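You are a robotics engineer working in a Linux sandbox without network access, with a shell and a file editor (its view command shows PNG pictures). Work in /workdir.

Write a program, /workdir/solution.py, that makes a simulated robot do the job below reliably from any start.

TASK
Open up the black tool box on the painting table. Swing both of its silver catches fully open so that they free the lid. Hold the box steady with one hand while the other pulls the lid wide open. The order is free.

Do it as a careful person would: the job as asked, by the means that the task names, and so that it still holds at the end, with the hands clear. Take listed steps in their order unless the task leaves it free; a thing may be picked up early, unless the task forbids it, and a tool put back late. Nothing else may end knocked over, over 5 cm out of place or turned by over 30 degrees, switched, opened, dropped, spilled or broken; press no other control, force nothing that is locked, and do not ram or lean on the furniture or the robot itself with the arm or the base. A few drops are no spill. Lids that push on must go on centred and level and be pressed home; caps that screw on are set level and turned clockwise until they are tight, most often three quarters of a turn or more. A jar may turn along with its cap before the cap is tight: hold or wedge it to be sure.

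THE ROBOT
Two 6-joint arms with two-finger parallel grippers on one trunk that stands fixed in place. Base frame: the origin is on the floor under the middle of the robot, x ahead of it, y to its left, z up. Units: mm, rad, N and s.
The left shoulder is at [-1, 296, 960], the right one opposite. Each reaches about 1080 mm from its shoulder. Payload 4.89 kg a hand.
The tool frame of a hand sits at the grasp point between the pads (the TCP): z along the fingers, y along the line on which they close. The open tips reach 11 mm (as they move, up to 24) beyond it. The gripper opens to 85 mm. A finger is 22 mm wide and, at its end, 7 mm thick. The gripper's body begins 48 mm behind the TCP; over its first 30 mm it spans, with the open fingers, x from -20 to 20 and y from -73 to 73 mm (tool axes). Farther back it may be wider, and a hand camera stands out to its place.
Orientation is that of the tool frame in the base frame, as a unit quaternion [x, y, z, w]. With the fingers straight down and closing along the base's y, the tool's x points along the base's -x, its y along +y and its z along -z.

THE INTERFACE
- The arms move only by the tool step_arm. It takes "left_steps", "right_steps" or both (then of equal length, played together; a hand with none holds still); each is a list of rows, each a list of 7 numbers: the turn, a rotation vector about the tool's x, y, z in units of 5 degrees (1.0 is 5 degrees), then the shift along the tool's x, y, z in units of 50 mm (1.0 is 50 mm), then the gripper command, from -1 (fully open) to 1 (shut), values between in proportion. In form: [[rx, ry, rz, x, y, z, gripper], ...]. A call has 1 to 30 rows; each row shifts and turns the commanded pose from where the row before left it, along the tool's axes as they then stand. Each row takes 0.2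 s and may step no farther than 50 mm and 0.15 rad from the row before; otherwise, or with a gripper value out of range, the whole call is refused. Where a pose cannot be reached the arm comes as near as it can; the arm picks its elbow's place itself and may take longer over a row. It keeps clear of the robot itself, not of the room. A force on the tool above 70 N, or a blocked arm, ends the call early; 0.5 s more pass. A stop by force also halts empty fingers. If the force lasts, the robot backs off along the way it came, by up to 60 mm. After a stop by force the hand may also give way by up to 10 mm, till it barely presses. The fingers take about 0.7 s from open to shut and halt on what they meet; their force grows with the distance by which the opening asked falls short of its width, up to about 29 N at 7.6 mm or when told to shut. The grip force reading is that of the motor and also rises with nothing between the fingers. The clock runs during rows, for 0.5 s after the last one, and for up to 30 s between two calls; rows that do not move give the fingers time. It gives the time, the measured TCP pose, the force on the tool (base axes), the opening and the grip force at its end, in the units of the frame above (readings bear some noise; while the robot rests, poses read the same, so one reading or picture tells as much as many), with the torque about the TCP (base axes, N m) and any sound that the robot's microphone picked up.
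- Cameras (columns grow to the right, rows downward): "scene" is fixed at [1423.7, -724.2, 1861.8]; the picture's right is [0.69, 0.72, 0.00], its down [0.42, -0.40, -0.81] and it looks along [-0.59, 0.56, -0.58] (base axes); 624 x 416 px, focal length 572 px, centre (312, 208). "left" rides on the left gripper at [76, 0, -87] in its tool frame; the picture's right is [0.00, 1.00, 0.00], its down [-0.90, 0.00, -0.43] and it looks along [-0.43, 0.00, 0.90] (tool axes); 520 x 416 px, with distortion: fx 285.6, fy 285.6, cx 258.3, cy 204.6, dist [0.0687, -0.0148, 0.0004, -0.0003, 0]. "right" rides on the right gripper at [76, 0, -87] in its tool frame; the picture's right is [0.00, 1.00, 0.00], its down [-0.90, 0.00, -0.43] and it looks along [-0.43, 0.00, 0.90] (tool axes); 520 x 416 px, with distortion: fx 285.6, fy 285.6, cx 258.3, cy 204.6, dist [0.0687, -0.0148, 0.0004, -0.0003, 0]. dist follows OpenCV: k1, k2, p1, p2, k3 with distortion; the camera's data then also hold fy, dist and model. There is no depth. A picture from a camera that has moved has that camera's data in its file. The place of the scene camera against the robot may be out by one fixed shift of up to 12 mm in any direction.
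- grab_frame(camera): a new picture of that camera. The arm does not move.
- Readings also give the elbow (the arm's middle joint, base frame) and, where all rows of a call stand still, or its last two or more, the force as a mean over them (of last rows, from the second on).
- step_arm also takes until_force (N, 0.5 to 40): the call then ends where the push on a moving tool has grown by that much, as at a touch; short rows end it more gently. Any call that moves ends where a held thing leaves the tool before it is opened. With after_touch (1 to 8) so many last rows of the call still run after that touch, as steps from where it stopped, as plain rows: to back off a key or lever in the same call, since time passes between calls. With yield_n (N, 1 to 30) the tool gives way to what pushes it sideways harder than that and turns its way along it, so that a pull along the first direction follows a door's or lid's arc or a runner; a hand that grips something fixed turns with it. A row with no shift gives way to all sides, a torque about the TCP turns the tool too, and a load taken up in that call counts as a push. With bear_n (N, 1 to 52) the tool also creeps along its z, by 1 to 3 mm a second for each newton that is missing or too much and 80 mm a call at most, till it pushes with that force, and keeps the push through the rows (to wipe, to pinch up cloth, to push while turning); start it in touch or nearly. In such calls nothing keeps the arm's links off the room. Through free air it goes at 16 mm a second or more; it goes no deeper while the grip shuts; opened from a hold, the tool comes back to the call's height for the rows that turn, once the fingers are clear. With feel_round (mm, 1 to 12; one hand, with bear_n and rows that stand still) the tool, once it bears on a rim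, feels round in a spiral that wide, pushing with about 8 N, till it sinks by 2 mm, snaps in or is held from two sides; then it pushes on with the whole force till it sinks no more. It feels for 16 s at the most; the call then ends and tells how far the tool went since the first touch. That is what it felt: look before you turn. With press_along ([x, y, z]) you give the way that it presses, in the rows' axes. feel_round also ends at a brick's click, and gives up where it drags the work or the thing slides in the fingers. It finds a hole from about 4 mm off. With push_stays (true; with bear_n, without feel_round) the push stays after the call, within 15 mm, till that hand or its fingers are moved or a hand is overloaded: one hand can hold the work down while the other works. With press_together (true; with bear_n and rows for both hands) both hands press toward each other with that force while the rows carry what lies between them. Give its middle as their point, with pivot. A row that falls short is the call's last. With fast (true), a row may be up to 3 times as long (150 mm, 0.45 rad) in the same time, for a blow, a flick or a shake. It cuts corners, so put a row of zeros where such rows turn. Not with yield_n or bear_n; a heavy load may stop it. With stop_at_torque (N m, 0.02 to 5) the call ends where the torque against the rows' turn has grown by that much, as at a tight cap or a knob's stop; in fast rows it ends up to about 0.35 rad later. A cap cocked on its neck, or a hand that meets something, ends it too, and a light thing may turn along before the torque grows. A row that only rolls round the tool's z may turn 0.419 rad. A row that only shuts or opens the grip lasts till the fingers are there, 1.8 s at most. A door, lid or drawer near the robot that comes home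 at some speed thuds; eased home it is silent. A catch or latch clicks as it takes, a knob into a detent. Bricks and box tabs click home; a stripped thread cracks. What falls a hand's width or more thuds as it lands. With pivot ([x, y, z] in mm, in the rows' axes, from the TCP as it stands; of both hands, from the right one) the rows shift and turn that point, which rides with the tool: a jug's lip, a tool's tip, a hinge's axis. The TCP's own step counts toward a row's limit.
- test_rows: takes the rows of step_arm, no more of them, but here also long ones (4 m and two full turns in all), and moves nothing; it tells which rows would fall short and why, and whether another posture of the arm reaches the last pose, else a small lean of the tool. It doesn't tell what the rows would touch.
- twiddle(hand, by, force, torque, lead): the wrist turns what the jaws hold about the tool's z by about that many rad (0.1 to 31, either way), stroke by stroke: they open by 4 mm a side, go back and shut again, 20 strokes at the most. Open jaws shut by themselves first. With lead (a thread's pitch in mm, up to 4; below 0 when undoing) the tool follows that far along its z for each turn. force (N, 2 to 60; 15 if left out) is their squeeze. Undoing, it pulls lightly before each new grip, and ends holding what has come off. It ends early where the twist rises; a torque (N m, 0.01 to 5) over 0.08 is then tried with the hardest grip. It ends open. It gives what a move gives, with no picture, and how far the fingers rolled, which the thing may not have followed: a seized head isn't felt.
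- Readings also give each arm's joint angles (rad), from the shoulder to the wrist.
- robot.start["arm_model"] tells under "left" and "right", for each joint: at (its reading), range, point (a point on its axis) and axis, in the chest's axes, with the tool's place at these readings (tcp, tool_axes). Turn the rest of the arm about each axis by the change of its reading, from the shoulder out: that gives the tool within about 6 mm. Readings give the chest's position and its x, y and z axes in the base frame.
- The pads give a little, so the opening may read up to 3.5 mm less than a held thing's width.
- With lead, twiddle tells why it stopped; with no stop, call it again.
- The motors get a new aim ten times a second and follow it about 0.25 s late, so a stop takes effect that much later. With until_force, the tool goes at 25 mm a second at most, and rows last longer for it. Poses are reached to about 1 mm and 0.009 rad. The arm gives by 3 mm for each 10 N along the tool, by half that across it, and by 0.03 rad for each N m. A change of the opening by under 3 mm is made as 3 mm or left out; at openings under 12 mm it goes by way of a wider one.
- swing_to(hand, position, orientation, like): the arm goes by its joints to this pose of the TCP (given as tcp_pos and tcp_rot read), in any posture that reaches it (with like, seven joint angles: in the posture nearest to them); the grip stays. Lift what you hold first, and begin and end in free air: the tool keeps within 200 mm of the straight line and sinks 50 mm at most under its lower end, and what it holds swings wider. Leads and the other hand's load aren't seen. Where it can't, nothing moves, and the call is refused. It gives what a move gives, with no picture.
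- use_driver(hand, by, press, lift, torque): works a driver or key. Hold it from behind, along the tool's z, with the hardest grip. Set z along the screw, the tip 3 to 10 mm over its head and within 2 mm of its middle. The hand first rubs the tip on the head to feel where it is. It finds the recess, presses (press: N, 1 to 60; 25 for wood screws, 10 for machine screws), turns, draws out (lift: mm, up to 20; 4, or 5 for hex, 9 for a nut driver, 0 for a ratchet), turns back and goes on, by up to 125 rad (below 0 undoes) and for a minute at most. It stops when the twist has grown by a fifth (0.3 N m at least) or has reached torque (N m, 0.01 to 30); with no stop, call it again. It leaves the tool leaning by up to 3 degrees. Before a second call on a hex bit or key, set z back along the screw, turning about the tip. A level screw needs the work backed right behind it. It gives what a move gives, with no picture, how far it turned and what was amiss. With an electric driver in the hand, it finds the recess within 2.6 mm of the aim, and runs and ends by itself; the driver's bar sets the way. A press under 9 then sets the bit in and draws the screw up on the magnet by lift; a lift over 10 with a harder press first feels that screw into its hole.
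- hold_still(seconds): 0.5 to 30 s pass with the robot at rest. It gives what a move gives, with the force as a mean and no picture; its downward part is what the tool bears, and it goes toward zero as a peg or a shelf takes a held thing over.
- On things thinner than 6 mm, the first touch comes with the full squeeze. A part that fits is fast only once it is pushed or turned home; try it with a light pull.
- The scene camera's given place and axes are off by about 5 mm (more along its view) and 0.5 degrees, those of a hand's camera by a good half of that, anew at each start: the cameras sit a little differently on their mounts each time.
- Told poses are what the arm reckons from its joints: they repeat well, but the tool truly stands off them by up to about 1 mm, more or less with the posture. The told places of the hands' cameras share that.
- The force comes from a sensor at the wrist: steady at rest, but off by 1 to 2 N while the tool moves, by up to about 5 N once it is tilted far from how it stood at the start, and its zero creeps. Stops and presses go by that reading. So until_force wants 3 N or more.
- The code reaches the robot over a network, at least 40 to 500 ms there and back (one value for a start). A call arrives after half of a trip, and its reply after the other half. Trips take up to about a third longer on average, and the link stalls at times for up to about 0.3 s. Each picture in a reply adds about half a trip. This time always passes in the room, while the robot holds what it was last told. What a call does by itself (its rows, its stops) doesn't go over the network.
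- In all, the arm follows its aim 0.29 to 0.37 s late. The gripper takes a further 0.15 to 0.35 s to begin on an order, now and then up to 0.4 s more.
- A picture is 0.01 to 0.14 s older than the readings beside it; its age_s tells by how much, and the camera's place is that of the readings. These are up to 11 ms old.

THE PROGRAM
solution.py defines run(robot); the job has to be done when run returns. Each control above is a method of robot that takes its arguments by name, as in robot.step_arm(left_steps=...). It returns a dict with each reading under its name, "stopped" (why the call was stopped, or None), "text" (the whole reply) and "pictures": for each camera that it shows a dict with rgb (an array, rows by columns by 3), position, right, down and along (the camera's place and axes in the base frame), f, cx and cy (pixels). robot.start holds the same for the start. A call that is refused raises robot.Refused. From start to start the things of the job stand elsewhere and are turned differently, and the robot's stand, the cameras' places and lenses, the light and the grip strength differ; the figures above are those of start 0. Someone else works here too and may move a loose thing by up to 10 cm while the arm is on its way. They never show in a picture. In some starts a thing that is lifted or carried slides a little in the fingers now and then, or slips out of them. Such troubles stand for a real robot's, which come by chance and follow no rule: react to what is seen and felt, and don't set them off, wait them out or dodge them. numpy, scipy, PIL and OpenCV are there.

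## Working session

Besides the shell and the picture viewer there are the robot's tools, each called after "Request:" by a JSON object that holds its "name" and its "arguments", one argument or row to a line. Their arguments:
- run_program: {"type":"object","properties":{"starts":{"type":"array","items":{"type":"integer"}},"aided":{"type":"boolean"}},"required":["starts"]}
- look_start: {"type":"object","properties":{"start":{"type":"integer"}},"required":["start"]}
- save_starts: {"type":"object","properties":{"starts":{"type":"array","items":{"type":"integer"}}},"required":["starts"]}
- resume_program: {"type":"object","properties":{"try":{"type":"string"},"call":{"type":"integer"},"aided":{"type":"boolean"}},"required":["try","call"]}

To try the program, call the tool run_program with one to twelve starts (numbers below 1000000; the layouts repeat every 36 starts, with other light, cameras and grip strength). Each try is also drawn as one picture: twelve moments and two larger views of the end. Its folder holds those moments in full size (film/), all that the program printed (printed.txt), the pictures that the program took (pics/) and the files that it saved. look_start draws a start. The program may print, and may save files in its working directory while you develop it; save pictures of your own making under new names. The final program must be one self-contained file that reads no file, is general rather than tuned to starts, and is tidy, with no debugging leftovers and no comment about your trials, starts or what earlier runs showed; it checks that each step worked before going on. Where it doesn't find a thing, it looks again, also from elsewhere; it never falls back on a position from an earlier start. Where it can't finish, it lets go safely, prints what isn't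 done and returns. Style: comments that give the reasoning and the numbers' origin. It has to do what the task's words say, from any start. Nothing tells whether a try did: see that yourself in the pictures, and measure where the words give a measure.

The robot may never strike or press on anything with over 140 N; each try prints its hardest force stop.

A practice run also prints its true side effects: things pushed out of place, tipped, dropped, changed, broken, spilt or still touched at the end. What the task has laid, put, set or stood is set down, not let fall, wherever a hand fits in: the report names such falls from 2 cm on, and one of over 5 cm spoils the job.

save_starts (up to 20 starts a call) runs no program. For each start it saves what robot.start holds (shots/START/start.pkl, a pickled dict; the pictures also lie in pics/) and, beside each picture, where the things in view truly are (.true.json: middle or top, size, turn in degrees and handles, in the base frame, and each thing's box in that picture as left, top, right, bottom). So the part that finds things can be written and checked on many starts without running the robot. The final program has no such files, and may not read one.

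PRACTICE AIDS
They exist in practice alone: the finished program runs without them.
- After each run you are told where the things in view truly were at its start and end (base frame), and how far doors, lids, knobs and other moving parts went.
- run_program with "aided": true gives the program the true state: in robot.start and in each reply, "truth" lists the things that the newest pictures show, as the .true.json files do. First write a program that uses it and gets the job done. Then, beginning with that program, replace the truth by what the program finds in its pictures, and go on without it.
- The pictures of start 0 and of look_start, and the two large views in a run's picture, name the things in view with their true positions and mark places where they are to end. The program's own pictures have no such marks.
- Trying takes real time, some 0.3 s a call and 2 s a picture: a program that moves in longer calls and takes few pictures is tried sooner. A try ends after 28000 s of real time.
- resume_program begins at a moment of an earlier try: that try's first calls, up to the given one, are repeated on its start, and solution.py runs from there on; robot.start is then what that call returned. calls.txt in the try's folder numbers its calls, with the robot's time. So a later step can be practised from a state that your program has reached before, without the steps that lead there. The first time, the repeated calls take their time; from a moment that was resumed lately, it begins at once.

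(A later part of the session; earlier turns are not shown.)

Request:
{"name": "run_program", "arguments": {
  "starts": [6370,969441,450614,708391,87723,363728,36733,671730,789993,328704,203392,55001]
}}

```text
start 6370: the program ran to its end; ended at 255 s after 99 calls; force stops 0; side effects: none; picture: runs/036_start6370/film.png
truly, at the start (base frame, mm): left tool box catch middle [654.0, 64.0, 1046.0], turned to 0.0 degrees (shut 0.0, open 70.0); right tool box catch middle [905.0, 122.0, 1046.0], turned to 0.0 degrees (shut 0.0, open 70.0); tool box middle [754.0, 203.0, 961.0], turned 13.0 degrees; tool box lid middle [755.0, 200.0, 1086.0], turned to -0.0 degrees (shut 0.0, open 105.0)
truly, at the end (base frame, mm): left tool box catch middle [662.0, 35.0, 1014.0], turned to 70.0 degrees (shut 0.0, open 70.0); right tool box catch middle [913.0, 94.0, 1014.0], turned to 70.0 degrees (shut 0.0, open 70.0); tool box middle [754.0, 204.0, 962.0], turned 13.0 degrees; tool box lid middle [714.0, 374.0, 1139.0], turned to 105.0 degrees (shut 0.0, open 105.0)
truly, parts that move: left tool box catch turns from 0 (shut) to 70 (open) degrees: 0 at the start, 0 to 70 on the way, 70 at the end; right tool box catch turns from 0 (shut) to 70 (open) degrees: 0 at the start, 0 to 70 on the way, 70 at the end; tool box lid turns from 0 (shut) to 105 (open) degrees: -0 at the start, -0 to 105 on the way, 105 at the end
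The catches and the lid are open.

start 969441: the program ran to its end; ended at 265 s after 97 calls; force stops 0; side effects: none; picture: runs/036_start969441/film.png
truly, at the start (base frame, mm): left tool box catch middle [711.0, -184.0, 1046.0], turned to 0.0 degrees (shut 0.0, open 70.0); right tool box catch middle [678.0, -439.0, 1046.0], turned to 0.0 degrees (shut 0.0, open 70.0); tool box middle [806.0, -326.0, 961.0], turned -97.0 degrees; tool box lid middle [803.0, -326.0, 1086.0], turned to -0.0 degrees (shut 0.0, open 105.0)
truly, at the end (base frame, mm): left tool box catch middle [683.0, -180.0, 1014.0], turned to 70.0 degrees (shut 0.0, open 70.0); right tool box catch middle [648.0, -435.0, 1014.0], turned to 70.0 degrees (shut 0.0, open 70.0); tool box middle [808.0, -326.0, 962.0], turned -98.0 degrees; tool box lid middle [981.0, -350.0, 1139.0], turned to 105.0 degrees (shut 0.0, open 105.0)
truly, parts that move: left tool box catch turns from 0 (shut) to 70 (open) degrees: 0 at the start, 0 to 70 on the way, 70 at the end; right tool box catch turns from 0 (shut) to 70 (open) degrees: 0 at the start, 0 to 70 on the way, 70 at the end; tool box lid turns from 0 (shut) to 105 (open) degrees: -0 at the start, -0 to 105 on the way, 105 at the end
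The catches and the lid are open.

start 450614: the program ran to its end; ended at 301 s after 127 calls; force stops 0; side effects: none; picture: runs/036_start450614/film.png
truly, at the start (base frame, mm): left tool box catch middle [966.0, -40.0, 1046.0], turned to 0.0 degrees (shut 0.0, open 70.0); right tool box catch middle [792.0, 150.0, 1046.0], turned to 0.0 degrees (shut 0.0, open 70.0); tool box middle [796.0, -21.0, 961.0], turned 132.0 degrees; tool box lid middle [798.0, -19.0, 1086.0], turned to -0.0 degrees (shut 0.0, open 105.0)
truly, at the end (base frame, mm): left tool box catch middle [987.0, -20.0, 1014.0], turned to 70.0 degrees (shut 0.0, open 70.0); right tool box catch middle [814.0, 171.0, 1014.0], turned to 70.0 degrees (shut 0.0, open 70.0); tool box middle [794.0, -21.0, 962.0], turned 132.0 degrees; tool box lid middle [665.0, -139.0, 1139.0], turned to 105.0 degrees (shut 0.0, open 105.0)
truly, parts that move: left tool box catch turns from 0 (shut) to 70 (open) degrees: 0 at the start, 0 to 70 on the way, 70 at the end; right tool box catch turns from 0 (shut) to 70 (open) degrees: 0 at the start, 0 to 70 on the way, 70 at the end; tool box lid turns from 0 (shut) to 105 (open) degrees: -0 at the start, -0 to 105 on the way, 105 at the end
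The catches and the lid are open.

start 708391: the program ran to its end; ended at 344 s after 134 calls; force stops 0; side effects: none; picture: runs/036_start708391/film.png
truly, at the start (base frame, mm): left tool box catch middle [939.0, 2.0, 1046.0], turned to 0.0 degrees (shut 0.0, open 70.0); right tool box catch middle [1045.0, 237.0, 1046.0], turned to 0.0 degrees (shut 0.0, open 70.0); tool box middle [889.0, 166.0, 961.0], turned 66.0 degrees; tool box lid middle [892.0, 164.0, 1086.0], turned to -0.0 degrees (shut 0.0, open 105.0)
truly, at the end (base frame, mm): left tool box catch middle [942.0, -19.0, 1014.0], turned to 70.0 degrees (shut 0.0, open 70.0); right tool box catch middle [1073.0, 203.0, 1014.0], turned to 70.0 degrees (shut 0.0, open 70.0); tool box middle [884.0, 165.0, 962.0], turned 59.0 degrees; tool box lid middle [733.0, 254.0, 1139.0], turned to 105.0 degrees (shut 0.0, open 105.0)
truly, parts that move: left tool box catch turns from 0 (shut) to 70 (open) degrees: 0 at the start, 0 to 70 on the way, 70 at the end; right tool box catch turns from 0 (shut) to 70 (open) degrees: 0 at the start, 0 to 70 on the way, 70 at the end; tool box lid turns from 0 (shut) to 105 (open) degrees: -0 at the start, -0 to 105 on the way, 105 at the end
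The catches and the lid are open.

start 87723: the program ran to its end; ended at 272 s after 99 calls; force stops 0; side effects: none; picture: runs/036_start87723/film.png
truly, at the start (base frame, mm): left tool box catch middle [723.0, -25.0, 1046.0], turned to 0.0 degrees (shut 0.0, open 70.0); right tool box catch middle [980.0, -6.0, 1046.0], turned to 0.0 degrees (shut 0.0, open 70.0); tool box middle [843.0, 97.0, 961.0], turned 4.0 degrees; tool box lid middle [843.0, 94.0, 1086.0], turned to -0.0 degrees (shut 0.0, open 105.0)
truly, at the end (base frame, mm): left tool box catch middle [727.0, -54.0, 1014.0], turned to 70.0 degrees (shut 0.0, open 70.0); right tool box catch middle [984.0, -32.0, 1014.0], turned to 70.0 degrees (shut 0.0, open 70.0); tool box middle [843.0, 100.0, 962.0], turned 5.0 degrees; tool box lid middle [829.0, 274.0, 1139.0], turned to 105.0 degrees (shut 0.0, open 105.0)
truly, parts that move: left tool box catch turns from 0 (shut) to 70 (open) degrees: 0 at the start, 0 to 70 on the way, 70 at the end; right tool box catch turns from 0 (shut) to 70 (open) degrees: 0 at the start, 0 to 70 on the way, 70 at the end; tool box lid turns from 0 (shut) to 105 (open) degrees: -0 at the start, -0 to 105 on the way, 105 at the end; hot-air gun switch turns from 0 (shut) to 50 (open) degrees: -0 at the start, -0 to -0 on the way, -0 at the end
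The catches and the lid are open.

start 363728: the program ran to its end; ended at 335 s after 128 calls; force stops 0; side effects: none; picture: runs/036_start363728/film.png
truly, at the start (base frame, mm): left tool box catch middle [904.0, -133.0, 1046.0], turned to 0.0 degrees (shut 0.0, open 70.0); right tool box catch middle [810.0, 107.0, 1046.0], turned to 0.0 degrees (shut 0.0, open 70.0); tool box middle [752.0, -54.0, 961.0], turned 111.0 degrees; tool box lid middle [755.0, -53.0, 1086.0], turned to -0.0 degrees (shut 0.0, open 105.0)
truly, at the end (base frame, mm): left tool box catch middle [922.0, -143.0, 1014.0], turned to 70.0 degrees (shut 0.0, open 70.0); right tool box catch middle [859.0, 107.0, 1014.0], turned to 70.0 degrees (shut 0.0, open 70.0); tool box middle [751.0, -53.0, 962.0], turned 104.0 degrees; tool box lid middle [582.0, -95.0, 1139.0], turned to 105.0 degrees (shut 0.0, open 105.0)
truly, parts that move: left tool box catch turns from 0 (shut) to 70 (open) degrees: 0 at the start, 0 to 70 on the way, 70 at the end; right tool box catch turns from 0 (shut) to 70 (open) degrees: 0 at the start, 0 to 70 on the way, 70 at the end; tool box lid turns from 0 (shut) to 105 (open) degrees: -0 at the start, -0 to 105 on the way, 105 at the end
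The catches and the lid are open.

start 36733: the program ran to its end; ended at 318 s after 128 calls; force stops 0; side effects: none; picture: runs/036_start36733/film.png
truly, at the start (base frame, mm): left tool box catch middle [983.0, -23.0, 1046.0], turned to 0.0 degrees (shut 0.0, open 70.0); right tool box catch middle [835.0, 188.0, 1046.0], turned to 0.0 degrees (shut 0.0, open 70.0); tool box middle [817.0, 18.0, 961.0], turned 125.0 degrees; tool box lid middle [820.0, 20.0, 1086.0], turned to -0.0 degrees (shut 0.0, open 105.0)
truly, at the end (base frame, mm): left tool box catch middle [1008.0, 40.0, 1014.0], turned to 70.0 degrees (shut 0.0, open 70.0); right tool box catch middle [814.0, 209.0, 1014.0], turned to 70.0 degrees (shut 0.0, open 70.0); tool box middle [816.0, 17.0, 962.0], turned 139.0 degrees; tool box lid middle [701.0, -115.0, 1139.0], turned to 105.0 degrees (shut 0.0, open 105.0)
truly, parts that move: left tool box catch turns from 0 (shut) to 70 (open) degrees: 0 at the start, 0 to 70 on the way, 70 at the end; right tool box catch turns from 0 (shut) to 70 (open) degrees: 0 at the start, 0 to 70 on the way, 70 at the end; tool box lid turns from 0 (shut) to 105 (open) degrees: -0 at the start, -0 to 105 on the way, 105 at the end
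The catches and the lid are open.

start 671730: the program ran to its end; ended at 316 s after 129 calls; force stops 0; side effects: none; picture: runs/036_start671730/film.png
truly, at the start (base frame, mm): left tool box catch middle [891.0, -230.0, 1046.0], turned to 0.0 degrees (shut 0.0, open 70.0); right tool box catch middle [847.0, 24.0, 1046.0], turned to 0.0 degrees (shut 0.0, open 70.0); tool box middle [758.0, -122.0, 961.0], turned 100.0 degrees; tool box lid middle [761.0, -122.0, 1086.0], turned to -0.0 degrees (shut 0.0, open 105.0)
truly, at the end (base frame, mm): left tool box catch middle [915.0, -231.0, 1014.0], turned to 70.0 degrees (shut 0.0, open 70.0); right tool box catch middle [876.0, 24.0, 1014.0], turned to 70.0 degrees (shut 0.0, open 70.0); tool box middle [753.0, -125.0, 962.0], turned 99.0 degrees; tool box lid middle [581.0, -152.0, 1139.0], turned to 105.0 degrees (shut 0.0, open 105.0)
truly, parts that move: left tool box catch turns from 0 (shut) to 70 (open) degrees: 0 at the start, 0 to 70 on the way, 70 at the end; right tool box catch turns from 0 (shut) to 70 (open) degrees: 0 at the start, 0 to 70 on the way, 70 at the end; tool box lid turns from 0 (shut) to 105 (open) degrees: -0 at the start, -0 to 105 on the way, 105 at the end
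The catches and the lid are open.

start 789993: the program ran to its end; ended at 272 s after 97 calls; force stops 0; side effects: none; picture: runs/036_start789993/film.png
truly, at the start (base frame, mm): left tool box catch middle [684.0, 280.0, 1046.0], turned to 0.0 degrees (shut 0.0, open 70.0); right tool box catch middle [861.0, 93.0, 1046.0], turned to 0.0 degrees (shut 0.0, open 70.0); tool box middle [854.0, 264.0, 961.0], turned -46.0 degrees; tool box lid middle [852.0, 262.0, 1086.0], turned to -0.0 degrees (shut 0.0, open 105.0)
truly, at the end (base frame, mm): left tool box catch middle [662.0, 259.0, 1014.0], turned to 70.0 degrees (shut 0.0, open 70.0); right tool box catch middle [840.0, 73.0, 1014.0], turned to 70.0 degrees (shut 0.0, open 70.0); tool box middle [855.0, 265.0, 962.0], turned -46.0 degrees; tool box lid middle [981.0, 386.0, 1139.0], turned to 105.0 degrees (shut 0.0, open 105.0)
truly, parts that move: left tool box catch turns from 0 (shut) to 70 (open) degrees: 0 at the start, 0 to 70 on the way, 70 at the end; right tool box catch turns from 0 (shut) to 70 (open) degrees: 0 at the start, 0 to 70 on the way, 70 at the end; tool box lid turns from 0 (shut) to 105 (open) degrees: -0 at the start, -0 to 105 on the way, 105 at the end; hot-air gun switch turns from 0 (shut) to 50 (open) degrees: -0 at the start, -0 to -0 on the way, -0 at the end
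The catches and the lid are open.

start 328704: the program ran to its end; ended at 282 s after 94 calls; force stops 0; side effects: none; picture: runs/036_start328704/film.png
truly, at the start (base frame, mm): left tool box catch middle [677.0, -37.0, 1046.0], turned to 0.0 degrees (shut 0.0, open 70.0); right tool box catch middle [866.0, -212.0, 1046.0], turned to 0.0 degrees (shut 0.0, open 70.0); tool box middle [848.0, -42.0, 961.0], turned -43.0 degrees; tool box lid middle [846.0, -45.0, 1086.0], turned to -0.0 degrees (shut 0.0, open 105.0)
truly, at the end (base frame, mm): left tool box catch middle [657.0, -60.0, 1014.0], turned to 70.0 degrees (shut 0.0, open 70.0); right tool box catch middle [846.0, -236.0, 1014.0], turned to 70.0 degrees (shut 0.0, open 70.0); tool box middle [849.0, -43.0, 962.0], turned -43.0 degrees; tool box lid middle [968.0, 85.0, 1139.0], turned to 105.0 degrees (shut 0.0, open 105.0)
truly, parts that move: left tool box catch turns from 0 (shut) to 70 (open) degrees: 0 at the start, 0 to 70 on the way, 70 at the end; right tool box catch turns from 0 (shut) to 70 (open) degrees: 0 at the start, 0 to 70 on the way, 70 at the end; tool box lid turns from 0 (shut) to 105 (open) degrees: -0 at the start, -0 to 105 on the way, 105 at the end
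The catches and the lid are open.

start 203392: the program ran to its end; ended at 262 s after 97 calls; force stops 0; side effects: none; picture: runs/036_start203392/film.png
truly, at the start (base frame, mm): left tool box catch middle [703.0, -50.0, 1046.0], turned to 0.0 degrees (shut 0.0, open 70.0); right tool box catch middle [727.0, -307.0, 1046.0], turned to 0.0 degrees (shut 0.0, open 70.0); tool box middle [827.0, -168.0, 961.0], turned -85.0 degrees; tool box lid middle [824.0, -168.0, 1086.0], turned to -0.0 degrees (shut 0.0, open 105.0)
truly, at the end (base frame, mm): left tool box catch middle [680.0, -51.0, 1014.0], turned to 70.0 degrees (shut 0.0, open 70.0); right tool box catch middle [701.0, -308.0, 1014.0], turned to 70.0 degrees (shut 0.0, open 70.0); tool box middle [833.0, -168.0, 962.0], turned -85.0 degrees; tool box lid middle [1008.0, -153.0, 1139.0], turned to 105.0 degrees (shut 0.0, open 105.0)
truly, parts that move: left tool box catch turns from 0 (shut) to 70 (open) degrees: 0 at the start, 0 to 70 on the way, 70 at the end; right tool box catch turns from 0 (shut) to 70 (open) degrees: 0 at the start, 0 to 70 on the way, 70 at the end; tool box lid turns from 0 (shut) to 105 (open) degrees: -0 at the start, -0 to 105 on the way, 105 at the end
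The catches and the lid are open.

start 55001: the program ran to its end; ended at 284 s after 97 calls; force stops 0; side effects: none; picture: runs/036_start55001/film.png
truly, at the start (base frame, mm): left tool box catch middle [716.0, 81.0, 1046.0], turned to 0.0 degrees (shut 0.0, open 70.0); right tool box catch middle [670.0, -173.0, 1046.0], turned to 0.0 degrees (shut 0.0, open 70.0); tool box middle [804.0, -66.0, 961.0], turned -100.0 degrees; tool box lid middle [801.0, -66.0, 1086.0], turned to -0.0 degrees (shut 0.0, open 105.0)
truly, at the end (base frame, mm): left tool box catch middle [694.0, 86.0, 1014.0], turned to 70.0 degrees (shut 0.0, open 70.0); right tool box catch middle [645.0, -167.0, 1014.0], turned to 70.0 degrees (shut 0.0, open 70.0); tool box middle [810.0, -68.0, 962.0], turned -101.0 degrees; tool box lid middle [982.0, -101.0, 1139.0], turned to 105.0 degrees (shut 0.0, open 105.0)
truly, parts that move: left tool box catch turns from 0 (shut) to 70 (open) degrees: 0 at the start, 0 to 70 on the way, 70 at the end; right tool box catch turns from 0 (shut) to 70 (open) degrees: 0 at the start, 0 to 70 on the way, 70 at the end; tool box lid turns from 0 (shut) to 105 (open) degrees: -0 at the start, -0 to 105 on the way, 105 at the end
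The catches and the lid are open.
```

Request:
{"name": "run_program", "arguments": {
  "starts": [789167,911833,263466,424517,778802,405000,431591,807409,653201,700603,947084,787984]
}}

```text
start 789167: the program ran to its end; ended at 320 s after 128 calls; force stops 0; side effects: none; picture: runs/037_start789167/film.png
truly, at the start (base frame, mm): left tool box catch middle [745.0, -64.0, 1046.0], turned to 0.0 degrees (shut 0.0, open 70.0); right tool box catch middle [992.0, 10.0, 1046.0], turned to 0.0 degrees (shut 0.0, open 70.0); tool box middle [836.0, 81.0, 961.0], turned 17.0 degrees; tool box lid middle [837.0, 78.0, 1086.0], turned to -0.0 degrees (shut 0.0, open 105.0)
truly, at the end (base frame, mm): left tool box catch middle [752.0, -93.0, 1014.0], turned to 70.0 degrees (shut 0.0, open 70.0); right tool box catch middle [998.0, -17.0, 1014.0], turned to 70.0 degrees (shut 0.0, open 70.0); tool box middle [833.0, 82.0, 962.0], turned 17.0 degrees; tool box lid middle [781.0, 249.0, 1139.0], turned to 105.0 degrees (shut 0.0, open 105.0)
truly, parts that move: left tool box catch turns from 0 (shut) to 70 (open) degrees: 0 at the start, 0 to 70 on the way, 70 at the end; right tool box catch turns from 0 (shut) to 70 (open) degrees: 0 at the start, 0 to 70 on the way, 70 at the end; tool box lid turns from 0 (shut) to 105 (open) degrees: -0 at the start, -0 to 105 on the way, 105 at the end; hot-air gun switch turns from 0 (shut) to 50 (open) degrees: -0 at the start, -0 to -0 on the way, -0 at the end
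The catches and the lid are open.

start 911833: the program ran to its end; ended at 280 s after 95 calls; force stops 0; side effects: none; picture: runs/037_start911833/film.png
truly, at the start (base frame, mm): left tool box catch middle [629.0, 249.0, 1046.0], turned to 0.0 degrees (shut 0.0, open 70.0); right tool box catch middle [883.0, 205.0, 1046.0], turned to 0.0 degrees (shut 0.0, open 70.0); tool box middle [775.0, 338.0, 961.0], turned -10.0 degrees; tool box lid middle [775.0, 335.0, 1086.0], turned to -0.0 degrees (shut 0.0, open 105.0)
truly, at the end (base frame, mm): left tool box catch middle [625.0, 218.0, 1014.0], turned to 70.0 degrees (shut 0.0, open 70.0); right tool box catch middle [879.0, 176.0, 1014.0], turned to 70.0 degrees (shut 0.0, open 70.0); tool box middle [775.0, 339.0, 962.0], turned -9.0 degrees; tool box lid middle [804.0, 511.0, 1139.0], turned to 105.0 degrees (shut 0.0, open 105.0)
truly, parts that move: left tool box catch turns from 0 (shut) to 70 (open) degrees: 0 at the start, 0 to 70 on the way, 70 at the end; right tool box catch turns from 0 (shut) to 70 (open) degrees: 0 at the start, 0 to 70 on the way, 70 at the end; tool box lid turns from 0 (shut) to 105 (open) degrees: -0 at the start, -0 to 105 on the way, 105 at the end; hot-air gun switch turns from 0 (shut) to 50 (open) degrees: -0 at the start, -0 to -0 on the way, -0 at the end
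The catches and the lid are open.

start 263466: the program ran to its end; ended at 293 s after 111 calls; force stops 0; side effects: none; picture: runs/037_start263466/film.png
truly, at the start (base frame, mm): left tool box catch middle [752.0, -282.0, 1046.0], turned to 0.0 degrees (shut 0.0, open 70.0); right tool box catch middle [948.0, -115.0, 1046.0], turned to 0.0 degrees (shut 0.0, open 70.0); tool box middle [777.0, -113.0, 961.0], turned 40.0 degrees; tool box lid middle [779.0, -116.0, 1086.0], turned to -0.0 degrees (shut 0.0, open 105.0)
truly, at the end (base frame, mm): left tool box catch middle [745.0, -301.0, 1014.0], turned to 70.0 degrees (shut 0.0, open 70.0); right tool box catch middle [961.0, -160.0, 1014.0], turned to 70.0 degrees (shut 0.0, open 70.0); tool box middle [774.0, -111.0, 962.0], turned 33.0 degrees; tool box lid middle [678.0, 35.0, 1139.0], turned to 105.0 degrees (shut 0.0, open 105.0)
truly, parts that move: left tool box catch turns from 0 (shut) to 70 (open) degrees: 0 at the start, 0 to 70 on the way, 70 at the end; right tool box catch turns from 0 (shut) to 70 (open) degrees: 0 at the start, 0 to 70 on the way, 70 at the end; tool box lid turns from 0 (shut) to 105 (open) degrees: -0 at the start, -0 to 105 on the way, 105 at the end
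The catches and the lid are open.

start 424517: the program ran to its end; ended at 289 s after 111 calls; force stops 0; side effects: none; picture: runs/037_start424517/film.png
truly, at the start (base frame, mm): left tool box catch middle [905.0, 295.0, 1046.0], turned to 0.0 degrees (shut 0.0, open 70.0); right tool box catch middle [662.0, 381.0, 1046.0], turned to 0.0 degrees (shut 0.0, open 70.0); tool box middle [746.0, 232.0, 961.0], turned 160.0 degrees; tool box lid middle [747.0, 235.0, 1086.0], turned to -0.0 degrees (shut 0.0, open 105.0)
truly, at the end (base frame, mm): left tool box catch middle [902.0, 342.0, 1014.0], turned to 70.0 degrees (shut 0.0, open 70.0); right tool box catch middle [651.0, 397.0, 1014.0], turned to 70.0 degrees (shut 0.0, open 70.0); tool box middle [746.0, 229.0, 962.0], turned 168.0 degrees; tool box lid middle [708.0, 59.0, 1139.0], turned to 105.0 degrees (shut 0.0, open 105.0)
truly, parts that move: left tool box catch turns from 0 (shut) to 70 (open) degrees: 0 at the start, 0 to 70 on the way, 70 at the end; right tool box catch turns from 0 (shut) to 70 (open) degrees: 0 at the start, 0 to 70 on the way, 70 at the end; tool box lid turns from 0 (shut) to 105 (open) degrees: -0 at the start, -0 to 105 on the way, 105 at the end; hot-air gun switch turns from 0 (shut) to 50 (open) degrees: -0 at the start, -0 to -0 on the way, -0 at the end
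The catches and the lid are open.

start 778802: the program ran to its end; ended at 324 s after 127 calls; force stops 0; side effects: none; picture: runs/037_start778802/film.png
truly, at the start (base frame, mm): left tool box catch middle [909.0, -55.0, 1046.0], turned to 0.0 degrees (shut 0.0, open 70.0); right tool box catch middle [894.0, 202.0, 1046.0], turned to 0.0 degrees (shut 0.0, open 70.0); tool box middle [789.0, 67.0, 961.0], turned 93.0 degrees; tool box lid middle [792.0, 67.0, 1086.0], turned to -0.0 degrees (shut 0.0, open 105.0)
truly, at the end (base frame, mm): left tool box catch middle [934.0, -57.0, 1014.0], turned to 70.0 degrees (shut 0.0, open 70.0); right tool box catch middle [924.0, 200.0, 1014.0], turned to 70.0 degrees (shut 0.0, open 70.0); tool box middle [786.0, 66.0, 962.0], turned 92.0 degrees; tool box lid middle [611.0, 60.0, 1139.0], turned to 105.0 degrees (shut 0.0, open 105.0)
truly, parts that move: left tool box catch turns from 0 (shut) to 70 (open) degrees: 0 at the start, 0 to 70 on the way, 70 at the end; right tool box catch turns from 0 (shut) to 70 (open) degrees: 0 at the start, 0 to 70 on the way, 70 at the end; tool box lid turns from 0 (shut) to 105 (open) degrees: -0 at the start, -0 to 105 on the way, 105 at the end
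The catches and the lid are open.

start 405000: the program ran to its end; ended at 372 s after 129 calls; force stops 0; side effects: none; picture: runs/037_start405000/film.png
truly, at the start (base frame, mm): left tool box catch middle [956.0, -172.0, 1046.0], turned to 0.0 degrees (shut 0.0, open 70.0); right tool box catch middle [971.0, 85.0, 1046.0], turned to 0.0 degrees (shut 0.0, open 70.0); tool box middle [851.0, -37.0, 961.0], turned 87.0 degrees; tool box lid middle [854.0, -37.0, 1086.0], turned to -0.0 degrees (shut 0.0, open 105.0)
truly, at the end (base frame, mm): left tool box catch middle [985.0, -171.0, 1014.0], turned to 70.0 degrees (shut 0.0, open 70.0); right tool box catch middle [999.0, 86.0, 1014.0], turned to 70.0 degrees (shut 0.0, open 70.0); tool box middle [849.0, -35.0, 962.0], turned 87.0 degrees; tool box lid middle [674.0, -25.0, 1139.0], turned to 105.0 degrees (shut 0.0, open 105.0)
truly, parts that move: left tool box catch turns from 0 (shut) to 70 (open) degrees: 0 at the start, 0 to 70 on the way, 70 at the end; right tool box catch turns from 0 (shut) to 70 (open) degrees: 0 at the start, 0 to 70 on the way, 70 at the end; tool box lid turns from 0 (shut) to 105 (open) degrees: -0 at the start, -0 to 105 on the way, 105 at the end
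The catches and the lid are open.

start 431591: the program ran to its end; ended at 265 s after 97 calls; force stops 0; side effects: none; picture: runs/037_start431591/film.png
truly, at the start (base frame, mm): left tool box catch middle [553.0, -107.0, 1046.0], turned to 0.0 degrees (shut 0.0, open 70.0); right tool box catch middle [552.0, -365.0, 1046.0], turned to 0.0 degrees (shut 0.0, open 70.0); tool box middle [665.0, -236.0, 961.0], turned -90.0 degrees; tool box lid middle [662.0, -236.0, 1086.0], turned to -0.0 degrees (shut 0.0, open 105.0)
truly, at the end (base frame, mm): left tool box catch middle [523.0, -106.0, 1014.0], turned to 70.0 degrees (shut 0.0, open 70.0); right tool box catch middle [522.0, -363.0, 1014.0], turned to 70.0 degrees (shut 0.0, open 70.0); tool box middle [666.0, -235.0, 962.0], turned -90.0 degrees; tool box lid middle [841.0, -236.0, 1139.0], turned to 105.0 degrees (shut 0.0, open 105.0)
truly, parts that move: left tool box catch turns from 0 (shut) to 70 (open) degrees: 0 at the start, 0 to 70 on the way, 70 at the end; right tool box catch turns from 0 (shut) to 70 (open) degrees: 0 at the start, 0 to 70 on the way, 70 at the end; tool box lid turns from 0 (shut) to 105 (open) degrees: -0 at the start, -0 to 105 on the way, 105 at the end
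The catches and the lid are open.

start 807409: the program ran to its end; ended at 325 s after 129 calls; force stops 0; side effects: none; picture: runs/037_start807409/film.png
truly, at the start (base frame, mm): left tool box catch middle [951.0, -313.0, 1046.0], turned to 0.0 degrees (shut 0.0, open 70.0); right tool box catch middle [973.0, -56.0, 1046.0], turned to 0.0 degrees (shut 0.0, open 70.0); tool box middle [850.0, -175.0, 961.0], turned 85.0 degrees; tool box lid middle [853.0, -175.0, 1086.0], turned to -0.0 degrees (shut 0.0, open 105.0)
truly, at the end (base frame, mm): left tool box catch middle [979.0, -320.0, 1014.0], turned to 70.0 degrees (shut 0.0, open 70.0); right tool box catch middle [1004.0, -63.0, 1014.0], turned to 70.0 degrees (shut 0.0, open 70.0); tool box middle [849.0, -177.0, 962.0], turned 84.0 degrees; tool box lid middle [675.0, -160.0, 1139.0], turned to 105.0 degrees (shut 0.0, open 105.0)
truly, parts that move: left tool box catch turns from 0 (shut) to 70 (open) degrees: 0 at the start, 0 to 70 on the way, 70 at the end; right tool box catch turns from 0 (shut) to 70 (open) degrees: 0 at the start, 0 to 70 on the way, 70 at the end; tool box lid turns from 0 (shut) to 105 (open) degrees: -0 at the start, -0 to 105 on the way, 105 at the end
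The catches and the lid are open.

start 653201: the program ran to its end; ended at 255 s after 98 calls; force stops 0; side effects: none; picture: runs/037_start653201/film.png
truly, at the start (base frame, mm): left tool box catch middle [935.0, 6.0, 1046.0], turned to 0.0 degrees (shut 0.0, open 70.0); right tool box catch middle [684.0, 62.0, 1046.0], turned to 0.0 degrees (shut 0.0, open 70.0); tool box middle [785.0, -76.0, 961.0], turned 167.0 degrees; tool box lid middle [786.0, -73.0, 1086.0], turned to -0.0 degrees (shut 0.0, open 105.0)
truly, at the end (base frame, mm): left tool box catch middle [942.0, 26.0, 1014.0], turned to 70.0 degrees (shut 0.0, open 70.0); right tool box catch middle [692.0, 89.0, 1014.0], turned to 70.0 degrees (shut 0.0, open 70.0); tool box middle [782.0, -82.0, 962.0], turned 166.0 degrees; tool box lid middle [740.0, -251.0, 1139.0], turned to 105.0 degrees (shut 0.0, open 105.0)
truly, parts that move: left tool box catch turns from 0 (shut) to 70 (open) degrees: 0 at the start, 0 to 70 on the way, 70 at the end; right tool box catch turns from 0 (shut) to 70 (open) degrees: 0 at the start, 0 to 70 on the way, 70 at the end; tool box lid turns from 0 (shut) to 105 (open) degrees: -0 at the start, -0 to 105 on the way, 105 at the end
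The catches and the lid are open.

start 700603: the program ran to its end; ended at 279 s after 93 calls; force stops 0; side effects: none; picture: runs/037_start700603/film.png
truly, at the start (base frame, mm): left tool box catch middle [859.0, 163.0, 1046.0], turned to 0.0 degrees (shut 0.0, open 70.0); right tool box catch middle [718.0, -53.0, 1046.0], turned to 0.0 degrees (shut 0.0, open 70.0); tool box middle [883.0, -6.0, 961.0], turned -123.0 degrees; tool box lid middle [880.0, -4.0, 1086.0], turned to -0.0 degrees (shut 0.0, open 105.0)
truly, at the end (base frame, mm): left tool box catch middle [837.0, 178.0, 1014.0], turned to 70.0 degrees (shut 0.0, open 70.0); right tool box catch middle [695.0, -36.0, 1014.0], turned to 70.0 degrees (shut 0.0, open 70.0); tool box middle [885.0, -8.0, 962.0], turned -123.0 degrees; tool box lid middle [1031.0, -105.0, 1139.0], turned to 105.0 degrees (shut 0.0, open 105.0)
truly, parts that move: left tool box catch turns from 0 (shut) to 70 (open) degrees: 0 at the start, 0 to 70 on the way, 70 at the end; right tool box catch turns from 0 (shut) to 70 (open) degrees: 0 at the start, 0 to 70 on the way, 70 at the end; tool box lid turns from 0 (shut) to 105 (open) degrees: -0 at the start, -0 to 105 on the way, 105 at the end
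The catches and the lid are open.

start 947084: the program ran to its end; ended at 355 s after 130 calls; force stops 0; side effects: none; picture: runs/037_start947084/film.png
truly, at the start (base frame, mm): left tool box catch middle [758.0, -2.0, 1046.0], turned to 0.0 degrees (shut 0.0, open 70.0); right tool box catch middle [982.0, 123.0, 1046.0], turned to 0.0 degrees (shut 0.0, open 70.0); tool box middle [815.0, 159.0, 961.0], turned 29.0 degrees; tool box lid middle [817.0, 156.0, 1086.0], turned to -0.0 degrees (shut 0.0, open 105.0)
truly, at the end (base frame, mm): left tool box catch middle [768.0, -27.0, 1014.0], turned to 70.0 degrees (shut 0.0, open 70.0); right tool box catch middle [992.0, 101.0, 1014.0], turned to 70.0 degrees (shut 0.0, open 70.0); tool box middle [809.0, 161.0, 962.0], turned 30.0 degrees; tool box lid middle [722.0, 313.0, 1139.0], turned to 105.0 degrees (shut 0.0, open 105.0)
truly, parts that move: left tool box catch turns from 0 (shut) to 70 (open) degrees: 0 at the start, 0 to 70 on the way, 70 at the end; right tool box catch turns from 0 (shut) to 70 (open) degrees: 0 at the start, 0 to 70 on the way, 70 at the end; tool box lid turns from 0 (shut) to 105 (open) degrees: -0 at the start, -0 to 105 on the way, 105 at the end
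The catches and the lid are open.

start 787984: the program ran to its end; ended at 268 s after 96 calls; force stops 0; side effects: none; picture: runs/037_start787984/film.png
truly, at the start (base frame, mm): left tool box catch middle [783.0, 218.0, 1046.0], turned to 0.0 degrees (shut 0.0, open 70.0); right tool box catch middle [603.0, 33.0, 1046.0], turned to 0.0 degrees (shut 0.0, open 70.0); tool box middle [774.0, 47.0, 961.0], turned -134.0 degrees; tool box lid middle [772.0, 49.0, 1086.0], turned to -0.0 degrees (shut 0.0, open 105.0)
truly, at the end (base frame, mm): left tool box catch middle [759.0, 240.0, 1014.0], turned to 70.0 degrees (shut 0.0, open 70.0); right tool box catch middle [582.0, 53.0, 1014.0], turned to 70.0 degrees (shut 0.0, open 70.0); tool box middle [775.0, 48.0, 962.0], turned -133.0 degrees; tool box lid middle [902.0, -72.0, 1139.0], turned to 105.0 degrees (shut 0.0, open 105.0)
truly, parts that move: left tool box catch turns from 0 (shut) to 70 (open) degrees: 0 at the start, 0 to 70 on the way, 70 at the end; right tool box catch turns from 0 (shut) to 70 (open) degrees: 0 at the start, 0 to 70 on the way, 70 at the end; tool box lid turns from 0 (shut) to 105 (open) degrees: -0 at the start, -0 to 105 on the way, 105 at the end
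The catches and the lid are open.
```

Request:
{"name": "run_program", "arguments": {
  "starts": [204483,624466,614771,107158,84081,722812,453990,953832,159812,643623,745879,20222]
}}

```text
start 204483: the program ran to its end; ended at 262 s after 94 calls; force stops 0; side effects: none; picture: runs/038_start204483/film.png
truly, at the start (base frame, mm): left tool box catch middle [696.0, 250.0, 1046.0], turned to 0.0 degrees (shut 0.0, open 70.0); right tool box catch middle [817.0, 23.0, 1046.0], turned to 0.0 degrees (shut 0.0, open 70.0); tool box middle [856.0, 190.0, 961.0], turned -62.0 degrees; tool box lid middle [853.0, 188.0, 1086.0], turned to -0.0 degrees (shut 0.0, open 105.0)
truly, at the end (base frame, mm): left tool box catch middle [670.0, 236.0, 1014.0], turned to 70.0 degrees (shut 0.0, open 70.0); right tool box catch middle [793.0, 9.0, 1014.0], turned to 70.0 degrees (shut 0.0, open 70.0); tool box middle [858.0, 191.0, 962.0], turned -62.0 degrees; tool box lid middle [1012.0, 274.0, 1139.0], turned to 105.0 degrees (shut 0.0, open 105.0)
truly, parts that move: left tool box catch turns from 0 (shut) to 70 (open) degrees: 0 at the start, 0 to 70 on the way, 70 at the end; right tool box catch turns from 0 (shut) to 70 (open) degrees: 0 at the start, 0 to 70 on the way, 70 at the end; tool box lid turns from 0 (shut) to 105 (open) degrees: -0 at the start, -0 to 105 on the way, 105 at the end; hot-air gun switch turns from 0 (shut) to 50 (open) degrees: -0 at the start, -0 to -0 on the way, -0 at the end
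The catches and the lid are open.

start 624466: the program ran to its end; ended at 269 s after 96 calls; force stops 0; side effects: none; picture: runs/038_start624466/film.png
truly, at the start (base frame, mm): left tool box catch middle [563.0, 51.0, 1046.0], turned to 0.0 degrees (shut 0.0, open 70.0); right tool box catch middle [721.0, -153.0, 1046.0], turned to 0.0 degrees (shut 0.0, open 70.0); tool box middle [731.0, 18.0, 961.0], turned -52.0 degrees; tool box lid middle [728.0, 16.0, 1086.0], turned to -0.0 degrees (shut 0.0, open 105.0)
truly, at the end (base frame, mm): left tool box catch middle [542.0, 37.0, 1014.0], turned to 70.0 degrees (shut 0.0, open 70.0); right tool box catch middle [697.0, -170.0, 1014.0], turned to 70.0 degrees (shut 0.0, open 70.0); tool box middle [734.0, 20.0, 962.0], turned -53.0 degrees; tool box lid middle [874.0, 125.0, 1139.0], turned to 105.0 degrees (shut 0.0, open 105.0)
truly, parts that move: left tool box catch turns from 0 (shut) to 70 (open) degrees: 0 at the start, 0 to 70 on the way, 70 at the end; right tool box catch turns from 0 (shut) to 70 (open) degrees: 0 at the start, 0 to 70 on the way, 70 at the end; tool box lid turns from 0 (shut) to 105 (open) degrees: -0 at the start, -0 to 105 on the way, 105 at the end
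The catches and the lid are open.

start 614771: the program ran to its end; ended at 252 s after 97 calls; force stops 0; side effects: none; picture: runs/038_start614771/film.png
truly, at the start (base frame, mm): left tool box catch middle [757.0, 362.0, 1046.0], turned to 0.0 degrees (shut 0.0, open 70.0); right tool box catch middle [576.0, 178.0, 1046.0], turned to 0.0 degrees (shut 0.0, open 70.0); tool box middle [747.0, 191.0, 961.0], turned -134.0 degrees; tool box lid middle [745.0, 193.0, 1086.0], turned to -0.0 degrees (shut 0.0, open 105.0)
truly, at the end (base frame, mm): left tool box catch middle [732.0, 385.0, 1014.0], turned to 70.0 degrees (shut 0.0, open 70.0); right tool box catch middle [554.0, 198.0, 1014.0], turned to 70.0 degrees (shut 0.0, open 70.0); tool box middle [747.0, 193.0, 962.0], turned -134.0 degrees; tool box lid middle [873.0, 72.0, 1139.0], turned to 105.0 degrees (shut 0.0, open 105.0)
truly, parts that move: left tool box catch turns from 0 (shut) to 70 (open) degrees: 0 at the start, 0 to 70 on the way, 70 at the end; right tool box catch turns from 0 (shut) to 70 (open) degrees: 0 at the start, 0 to 70 on the way, 70 at the end; tool box lid turns from 0 (shut) to 105 (open) degrees: -0 at the start, -0 to 105 on the way, 105 at the end
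The catches and the lid are open.

start 107158: the program ran to its end; ended at 287 s after 96 calls; force stops 0; side effects: none; picture: runs/038_start107158/film.png
truly, at the start (base frame, mm): left tool box catch middle [837.0, 431.0, 1046.0], turned to 0.0 degrees (shut 0.0, open 70.0); right tool box catch middle [604.0, 321.0, 1046.0], turned to 0.0 degrees (shut 0.0, open 70.0); tool box middle [768.0, 274.0, 961.0], turned -155.0 degrees; tool box lid middle [767.0, 277.0, 1086.0], turned to -0.0 degrees (shut 0.0, open 105.0)
truly, at the end (base frame, mm): left tool box catch middle [826.0, 456.0, 1014.0], turned to 70.0 degrees (shut 0.0, open 70.0); right tool box catch middle [592.0, 347.0, 1014.0], turned to 70.0 degrees (shut 0.0, open 70.0); tool box middle [770.0, 271.0, 962.0], turned -155.0 degrees; tool box lid middle [844.0, 113.0, 1139.0], turned to 105.0 degrees (shut 0.0, open 105.0)
truly, parts that move: left tool box catch turns from 0 (shut) to 70 (open) degrees: 0 at the start, 0 to 70 on the way, 70 at the end; right tool box catch turns from 0 (shut) to 70 (open) degrees: 0 at the start, 0 to 70 on the way, 70 at the end; tool box lid turns from 0 (shut) to 105 (open) degrees: -0 at the start, -0 to 105 on the way, 105 at the end; hot-air gun switch turns from 0 (shut) to 50 (open) degrees: -0 at the start, -0 to -0 on the way, -0 at the end
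The catches and the lid are open.

start 84081: the program ran to its end; ended at 275 s after 95 calls; force stops 0; side effects: none; picture: runs/038_start84081/film.png
truly, at the start (base frame, mm): left tool box catch middle [601.0, 141.0, 1046.0], turned to 0.0 degrees (shut 0.0, open 70.0); right tool box catch middle [753.0, -68.0, 1046.0], turned to 0.0 degrees (shut 0.0, open 70.0); tool box middle [768.0, 103.0, 961.0], turned -54.0 degrees; tool box lid middle [765.0, 101.0, 1086.0], turned to -0.0 degrees (shut 0.0, open 105.0)
truly, at the end (base frame, mm): left tool box catch middle [578.0, 124.0, 1014.0], turned to 70.0 degrees (shut 0.0, open 70.0); right tool box catch middle [729.0, -84.0, 1014.0], turned to 70.0 degrees (shut 0.0, open 70.0); tool box middle [770.0, 104.0, 962.0], turned -54.0 degrees; tool box lid middle [912.0, 206.0, 1139.0], turned to 105.0 degrees (shut 0.0, open 105.0)
truly, parts that move: left tool box catch turns from 0 (shut) to 70 (open) degrees: 0 at the start, 0 to 70 on the way, 70 at the end; right tool box catch turns from 0 (shut) to 70 (open) degrees: 0 at the start, 0 to 70 on the way, 70 at the end; tool box lid turns from 0 (shut) to 105 (open) degrees: -0 at the start, -0 to 105 on the way, 105 at the end
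The catches and the lid are open.

start 722812: the program ran to its end; ended at 279 s after 100 calls; force stops 0; side effects: none; picture: runs/038_start722812/film.png
truly, at the start (base frame, mm): left tool box catch middle [891.0, 83.0, 1046.0], turned to 0.0 degrees (shut 0.0, open 70.0); right tool box catch middle [633.0, 78.0, 1046.0], turned to 0.0 degrees (shut 0.0, open 70.0); tool box middle [764.0, -32.0, 961.0], turned -179.0 degrees; tool box lid middle [764.0, -29.0, 1086.0], turned to -0.0 degrees (shut 0.0, open 105.0)
truly, at the end (base frame, mm): left tool box catch middle [891.0, 114.0, 1014.0], turned to 70.0 degrees (shut 0.0, open 70.0); right tool box catch middle [634.0, 108.0, 1014.0], turned to 70.0 degrees (shut 0.0, open 70.0); tool box middle [766.0, -32.0, 962.0], turned -179.0 degrees; tool box lid middle [770.0, -207.0, 1139.0], turned to 105.0 degrees (shut 0.0, open 105.0)
truly, parts that move: left tool box catch turns from 0 (shut) to 70 (open) degrees: 0 at the start, 0 to 70 on the way, 70 at the end; right tool box catch turns from 0 (shut) to 70 (open) degrees: 0 at the start, 0 to 70 on the way, 70 at the end; tool box lid turns from 0 (shut) to 105 (open) degrees: -0 at the start, -0 to 105 on the way, 105 at the end
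The catches and the lid are open.

start 453990: the program ran to its end; ended at 257 s after 95 calls; force stops 0; side effects: none; picture: runs/038_start453990/film.png
truly, at the start (base frame, mm): left tool box catch middle [722.0, -238.0, 1046.0], turned to 0.0 degrees (shut 0.0, open 70.0); right tool box catch middle [956.0, -131.0, 1046.0], turned to 0.0 degrees (shut 0.0, open 70.0); tool box middle [792.0, -82.0, 961.0], turned 25.0 degrees; tool box lid middle [793.0, -85.0, 1086.0], turned to -0.0 degrees (shut 0.0, open 105.0)
truly, at the end (base frame, mm): left tool box catch middle [733.0, -263.0, 1014.0], turned to 70.0 degrees (shut 0.0, open 70.0); right tool box catch middle [967.0, -157.0, 1014.0], turned to 70.0 degrees (shut 0.0, open 70.0); tool box middle [791.0, -80.0, 962.0], turned 24.0 degrees; tool box lid middle [718.0, 80.0, 1139.0], turned to 105.0 degrees (shut 0.0, open 105.0)
truly, parts that move: left tool box catch turns from 0 (shut) to 70 (open) degrees: 0 at the start, 0 to 70 on the way, 70 at the end; right tool box catch turns from 0 (shut) to 70 (open) degrees: 0 at the start, 0 to 70 on the way, 70 at the end; tool box lid turns from 0 (shut) to 105 (open) degrees: -0 at the start, -0 to 105 on the way, 105 at the end
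The catches and the lid are open.

start 953832: the program ran to its end; ended at 266 s after 96 calls; force stops 0; side effects: none; picture: runs/038_start953832/film.png
truly, at the start (base frame, mm): left tool box catch middle [833.0, 110.0, 1046.0], turned to 0.0 degrees (shut 0.0, open 70.0); right tool box catch middle [826.0, 368.0, 1046.0], turned to 0.0 degrees (shut 0.0, open 70.0); tool box middle [717.0, 236.0, 961.0], turned 92.0 degrees; tool box lid middle [720.0, 236.0, 1086.0], turned to -0.0 degrees (shut 0.0, open 105.0)
truly, at the end (base frame, mm): left tool box catch middle [863.0, 111.0, 1014.0], turned to 70.0 degrees (shut 0.0, open 70.0); right tool box catch middle [857.0, 368.0, 1014.0], turned to 70.0 degrees (shut 0.0, open 70.0); tool box middle [716.0, 236.0, 962.0], turned 91.0 degrees; tool box lid middle [542.0, 232.0, 1139.0], turned to 105.0 degrees (shut 0.0, open 105.0)
truly, parts that move: left tool box catch turns from 0 (shut) to 70 (open) degrees: 0 at the start, 0 to 70 on the way, 70 at the end; right tool box catch turns from 0 (shut) to 70 (open) degrees: 0 at the start, 0 to 70 on the way, 70 at the end; tool box lid turns from 0 (shut) to 105 (open) degrees: -0 at the start, -0 to 105 on the way, 105 at the end; hot-air gun switch turns from 0 (shut) to 50 (open) degrees: -0 at the start, -0 to -0 on the way, -0 at the end
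The catches and the lid are open.

start 159812: the program ran to its end; ended at 261 s after 98 calls; force stops 0; side effects: none; picture: runs/038_start159812/film.png
truly, at the start (base frame, mm): left tool box catch middle [767.0, 38.0, 1046.0], turned to 0.0 degrees (shut 0.0, open 70.0); right tool box catch middle [617.0, -171.0, 1046.0], turned to 0.0 degrees (shut 0.0, open 70.0); tool box middle [784.0, -132.0, 961.0], turned -126.0 degrees; tool box lid middle [781.0, -130.0, 1086.0], turned to -0.0 degrees (shut 0.0, open 105.0)
truly, at the end (base frame, mm): left tool box catch middle [749.0, 53.0, 1014.0], turned to 70.0 degrees (shut 0.0, open 70.0); right tool box catch middle [597.0, -155.0, 1014.0], turned to 70.0 degrees (shut 0.0, open 70.0); tool box middle [788.0, -136.0, 962.0], turned -126.0 degrees; tool box lid middle [929.0, -239.0, 1139.0], turned to 105.0 degrees (shut 0.0, open 105.0)
truly, parts that move: left tool box catch turns from 0 (shut) to 70 (open) degrees: 0 at the start, 0 to 70 on the way, 70 at the end; right tool box catch turns from 0 (shut) to 70 (open) degrees: 0 at the start, 0 to 70 on the way, 70 at the end; tool box lid turns from 0 (shut) to 105 (open) degrees: -0 at the start, -0 to 105 on the way, 105 at the end
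The catches and the lid are open.

start 643623: the program ran to its end; ended at 286 s after 99 calls; force stops 0; side effects: none; picture: runs/038_start643623/film.png
truly, at the start (base frame, mm): left tool box catch middle [914.0, 83.0, 1046.0], turned to 0.0 degrees (shut 0.0, open 70.0); right tool box catch middle [657.0, 78.0, 1046.0], turned to 0.0 degrees (shut 0.0, open 70.0); tool box middle [788.0, -32.0, 961.0], turned -179.0 degrees; tool box lid middle [788.0, -29.0, 1086.0], turned to -0.0 degrees (shut 0.0, open 105.0)
truly, at the end (base frame, mm): left tool box catch middle [915.0, 114.0, 1014.0], turned to 70.0 degrees (shut 0.0, open 70.0); right tool box catch middle [657.0, 108.0, 1014.0], turned to 70.0 degrees (shut 0.0, open 70.0); tool box middle [790.0, -33.0, 962.0], turned -179.0 degrees; tool box lid middle [794.0, -207.0, 1139.0], turned to 105.0 degrees (shut 0.0, open 105.0)
truly, parts that move: left tool box catch turns from 0 (shut) to 70 (open) degrees: 0 at the start, 0 to 70 on the way, 70 at the end; right tool box catch turns from 0 (shut) to 70 (open) degrees: 0 at the start, 0 to 70 on the way, 70 at the end; tool box lid turns from 0 (shut) to 105 (open) degrees: -0 at the start, -0 to 105 on the way, 105 at the end
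The catches and the lid are open.

start 745879: the program ran to its end; ended at 336 s after 129 calls; force stops 0; side effects: none; picture: runs/038_start745879/film.png
truly, at the start (base frame, mm): left tool box catch middle [1022.0, -202.0, 1046.0], turned to 0.0 degrees (shut 0.0, open 70.0); right tool box catch middle [866.0, 4.0, 1046.0], turned to 0.0 degrees (shut 0.0, open 70.0); tool box middle [854.0, -167.0, 961.0], turned 127.0 degrees; tool box lid middle [857.0, -165.0, 1086.0], turned to -0.0 degrees (shut 0.0, open 105.0)
truly, at the end (base frame, mm): left tool box catch middle [1045.0, -182.0, 1014.0], turned to 70.0 degrees (shut 0.0, open 70.0); right tool box catch middle [889.0, 23.0, 1014.0], turned to 70.0 degrees (shut 0.0, open 70.0); tool box middle [853.0, -166.0, 962.0], turned 127.0 degrees; tool box lid middle [713.0, -272.0, 1139.0], turned to 105.0 degrees (shut 0.0, open 105.0)
truly, parts that move: left tool box catch turns from 0 (shut) to 70 (open) degrees: 0 at the start, 0 to 70 on the way, 70 at the end; right tool box catch turns from 0 (shut) to 70 (open) degrees: 0 at the start, 0 to 70 on the way, 70 at the end; tool box lid turns from 0 (shut) to 105 (open) degrees: -0 at the start, -0 to 105 on the way, 105 at the end
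The catches and the lid are open.

start 20222: the program ran to its end; ended at 250 s after 100 calls; force stops 0; side effects: none; picture: runs/038_start20222/film.png
truly, at the start (base frame, mm): left tool box catch middle [731.0, -207.0, 1046.0], turned to 0.0 degrees (shut 0.0, open 70.0); right tool box catch middle [986.0, -173.0, 1046.0], turned to 0.0 degrees (shut 0.0, open 70.0); tool box middle [844.0, -78.0, 961.0], turned 7.0 degrees; tool box lid middle [844.0, -81.0, 1086.0], turned to -0.0 degrees (shut 0.0, open 105.0)
truly, at the end (base frame, mm): left tool box catch middle [734.0, -233.0, 1014.0], turned to 70.0 degrees (shut 0.0, open 70.0); right tool box catch middle [989.0, -200.0, 1014.0], turned to 70.0 degrees (shut 0.0, open 70.0); tool box middle [843.0, -74.0, 962.0], turned 7.0 degrees; tool box lid middle [820.0, 99.0, 1139.0], turned to 105.0 degrees (shut 0.0, open 105.0)
truly, parts that move: left tool box catch turns from 0 (shut) to 70 (open) degrees: 0 at the start, 0 to 70 on the way, 70 at the end; right tool box catch turns from 0 (shut) to 70 (open) degrees: 0 at the start, 0 to 70 on the way, 70 at the end; tool box lid turns from 0 (shut) to 105 (open) degrees: -0 at the start, -0 to 105 on the way, 105 at the end
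The catches and the lid are open.
```

```bash
cd /workdir && cmp solution.py solution_final1.py && echo unchanged && grep -n -i -E "truth|pickle|open\(|imwrite|\.save|debug|trial|earlier run|TODO|start [0-9]" solution.py; grep -n "print(" solution.py; awk 'length>110' solution.py | wc -l; grep -l -i -E "setback|not done" runs/03[4-8]_*/printed.txt | wc -l; ls -d runs/03[4-8]_* | wc -l; grep -c . runs/031_start199/printed.txt; tail -3 runs/031_start199/printed.txt
```

```text
unchanged
1578:            print("Setback:", setback)
1582:    print("Not done: " + ", ".join(undone) if undone else "The catches and the lid are open.")
0
0
60
9
Setback: the box isn't where it was
Setback: the box isn't where it was
Not done: opening the right catch, opening the left catch, opening the lid
```

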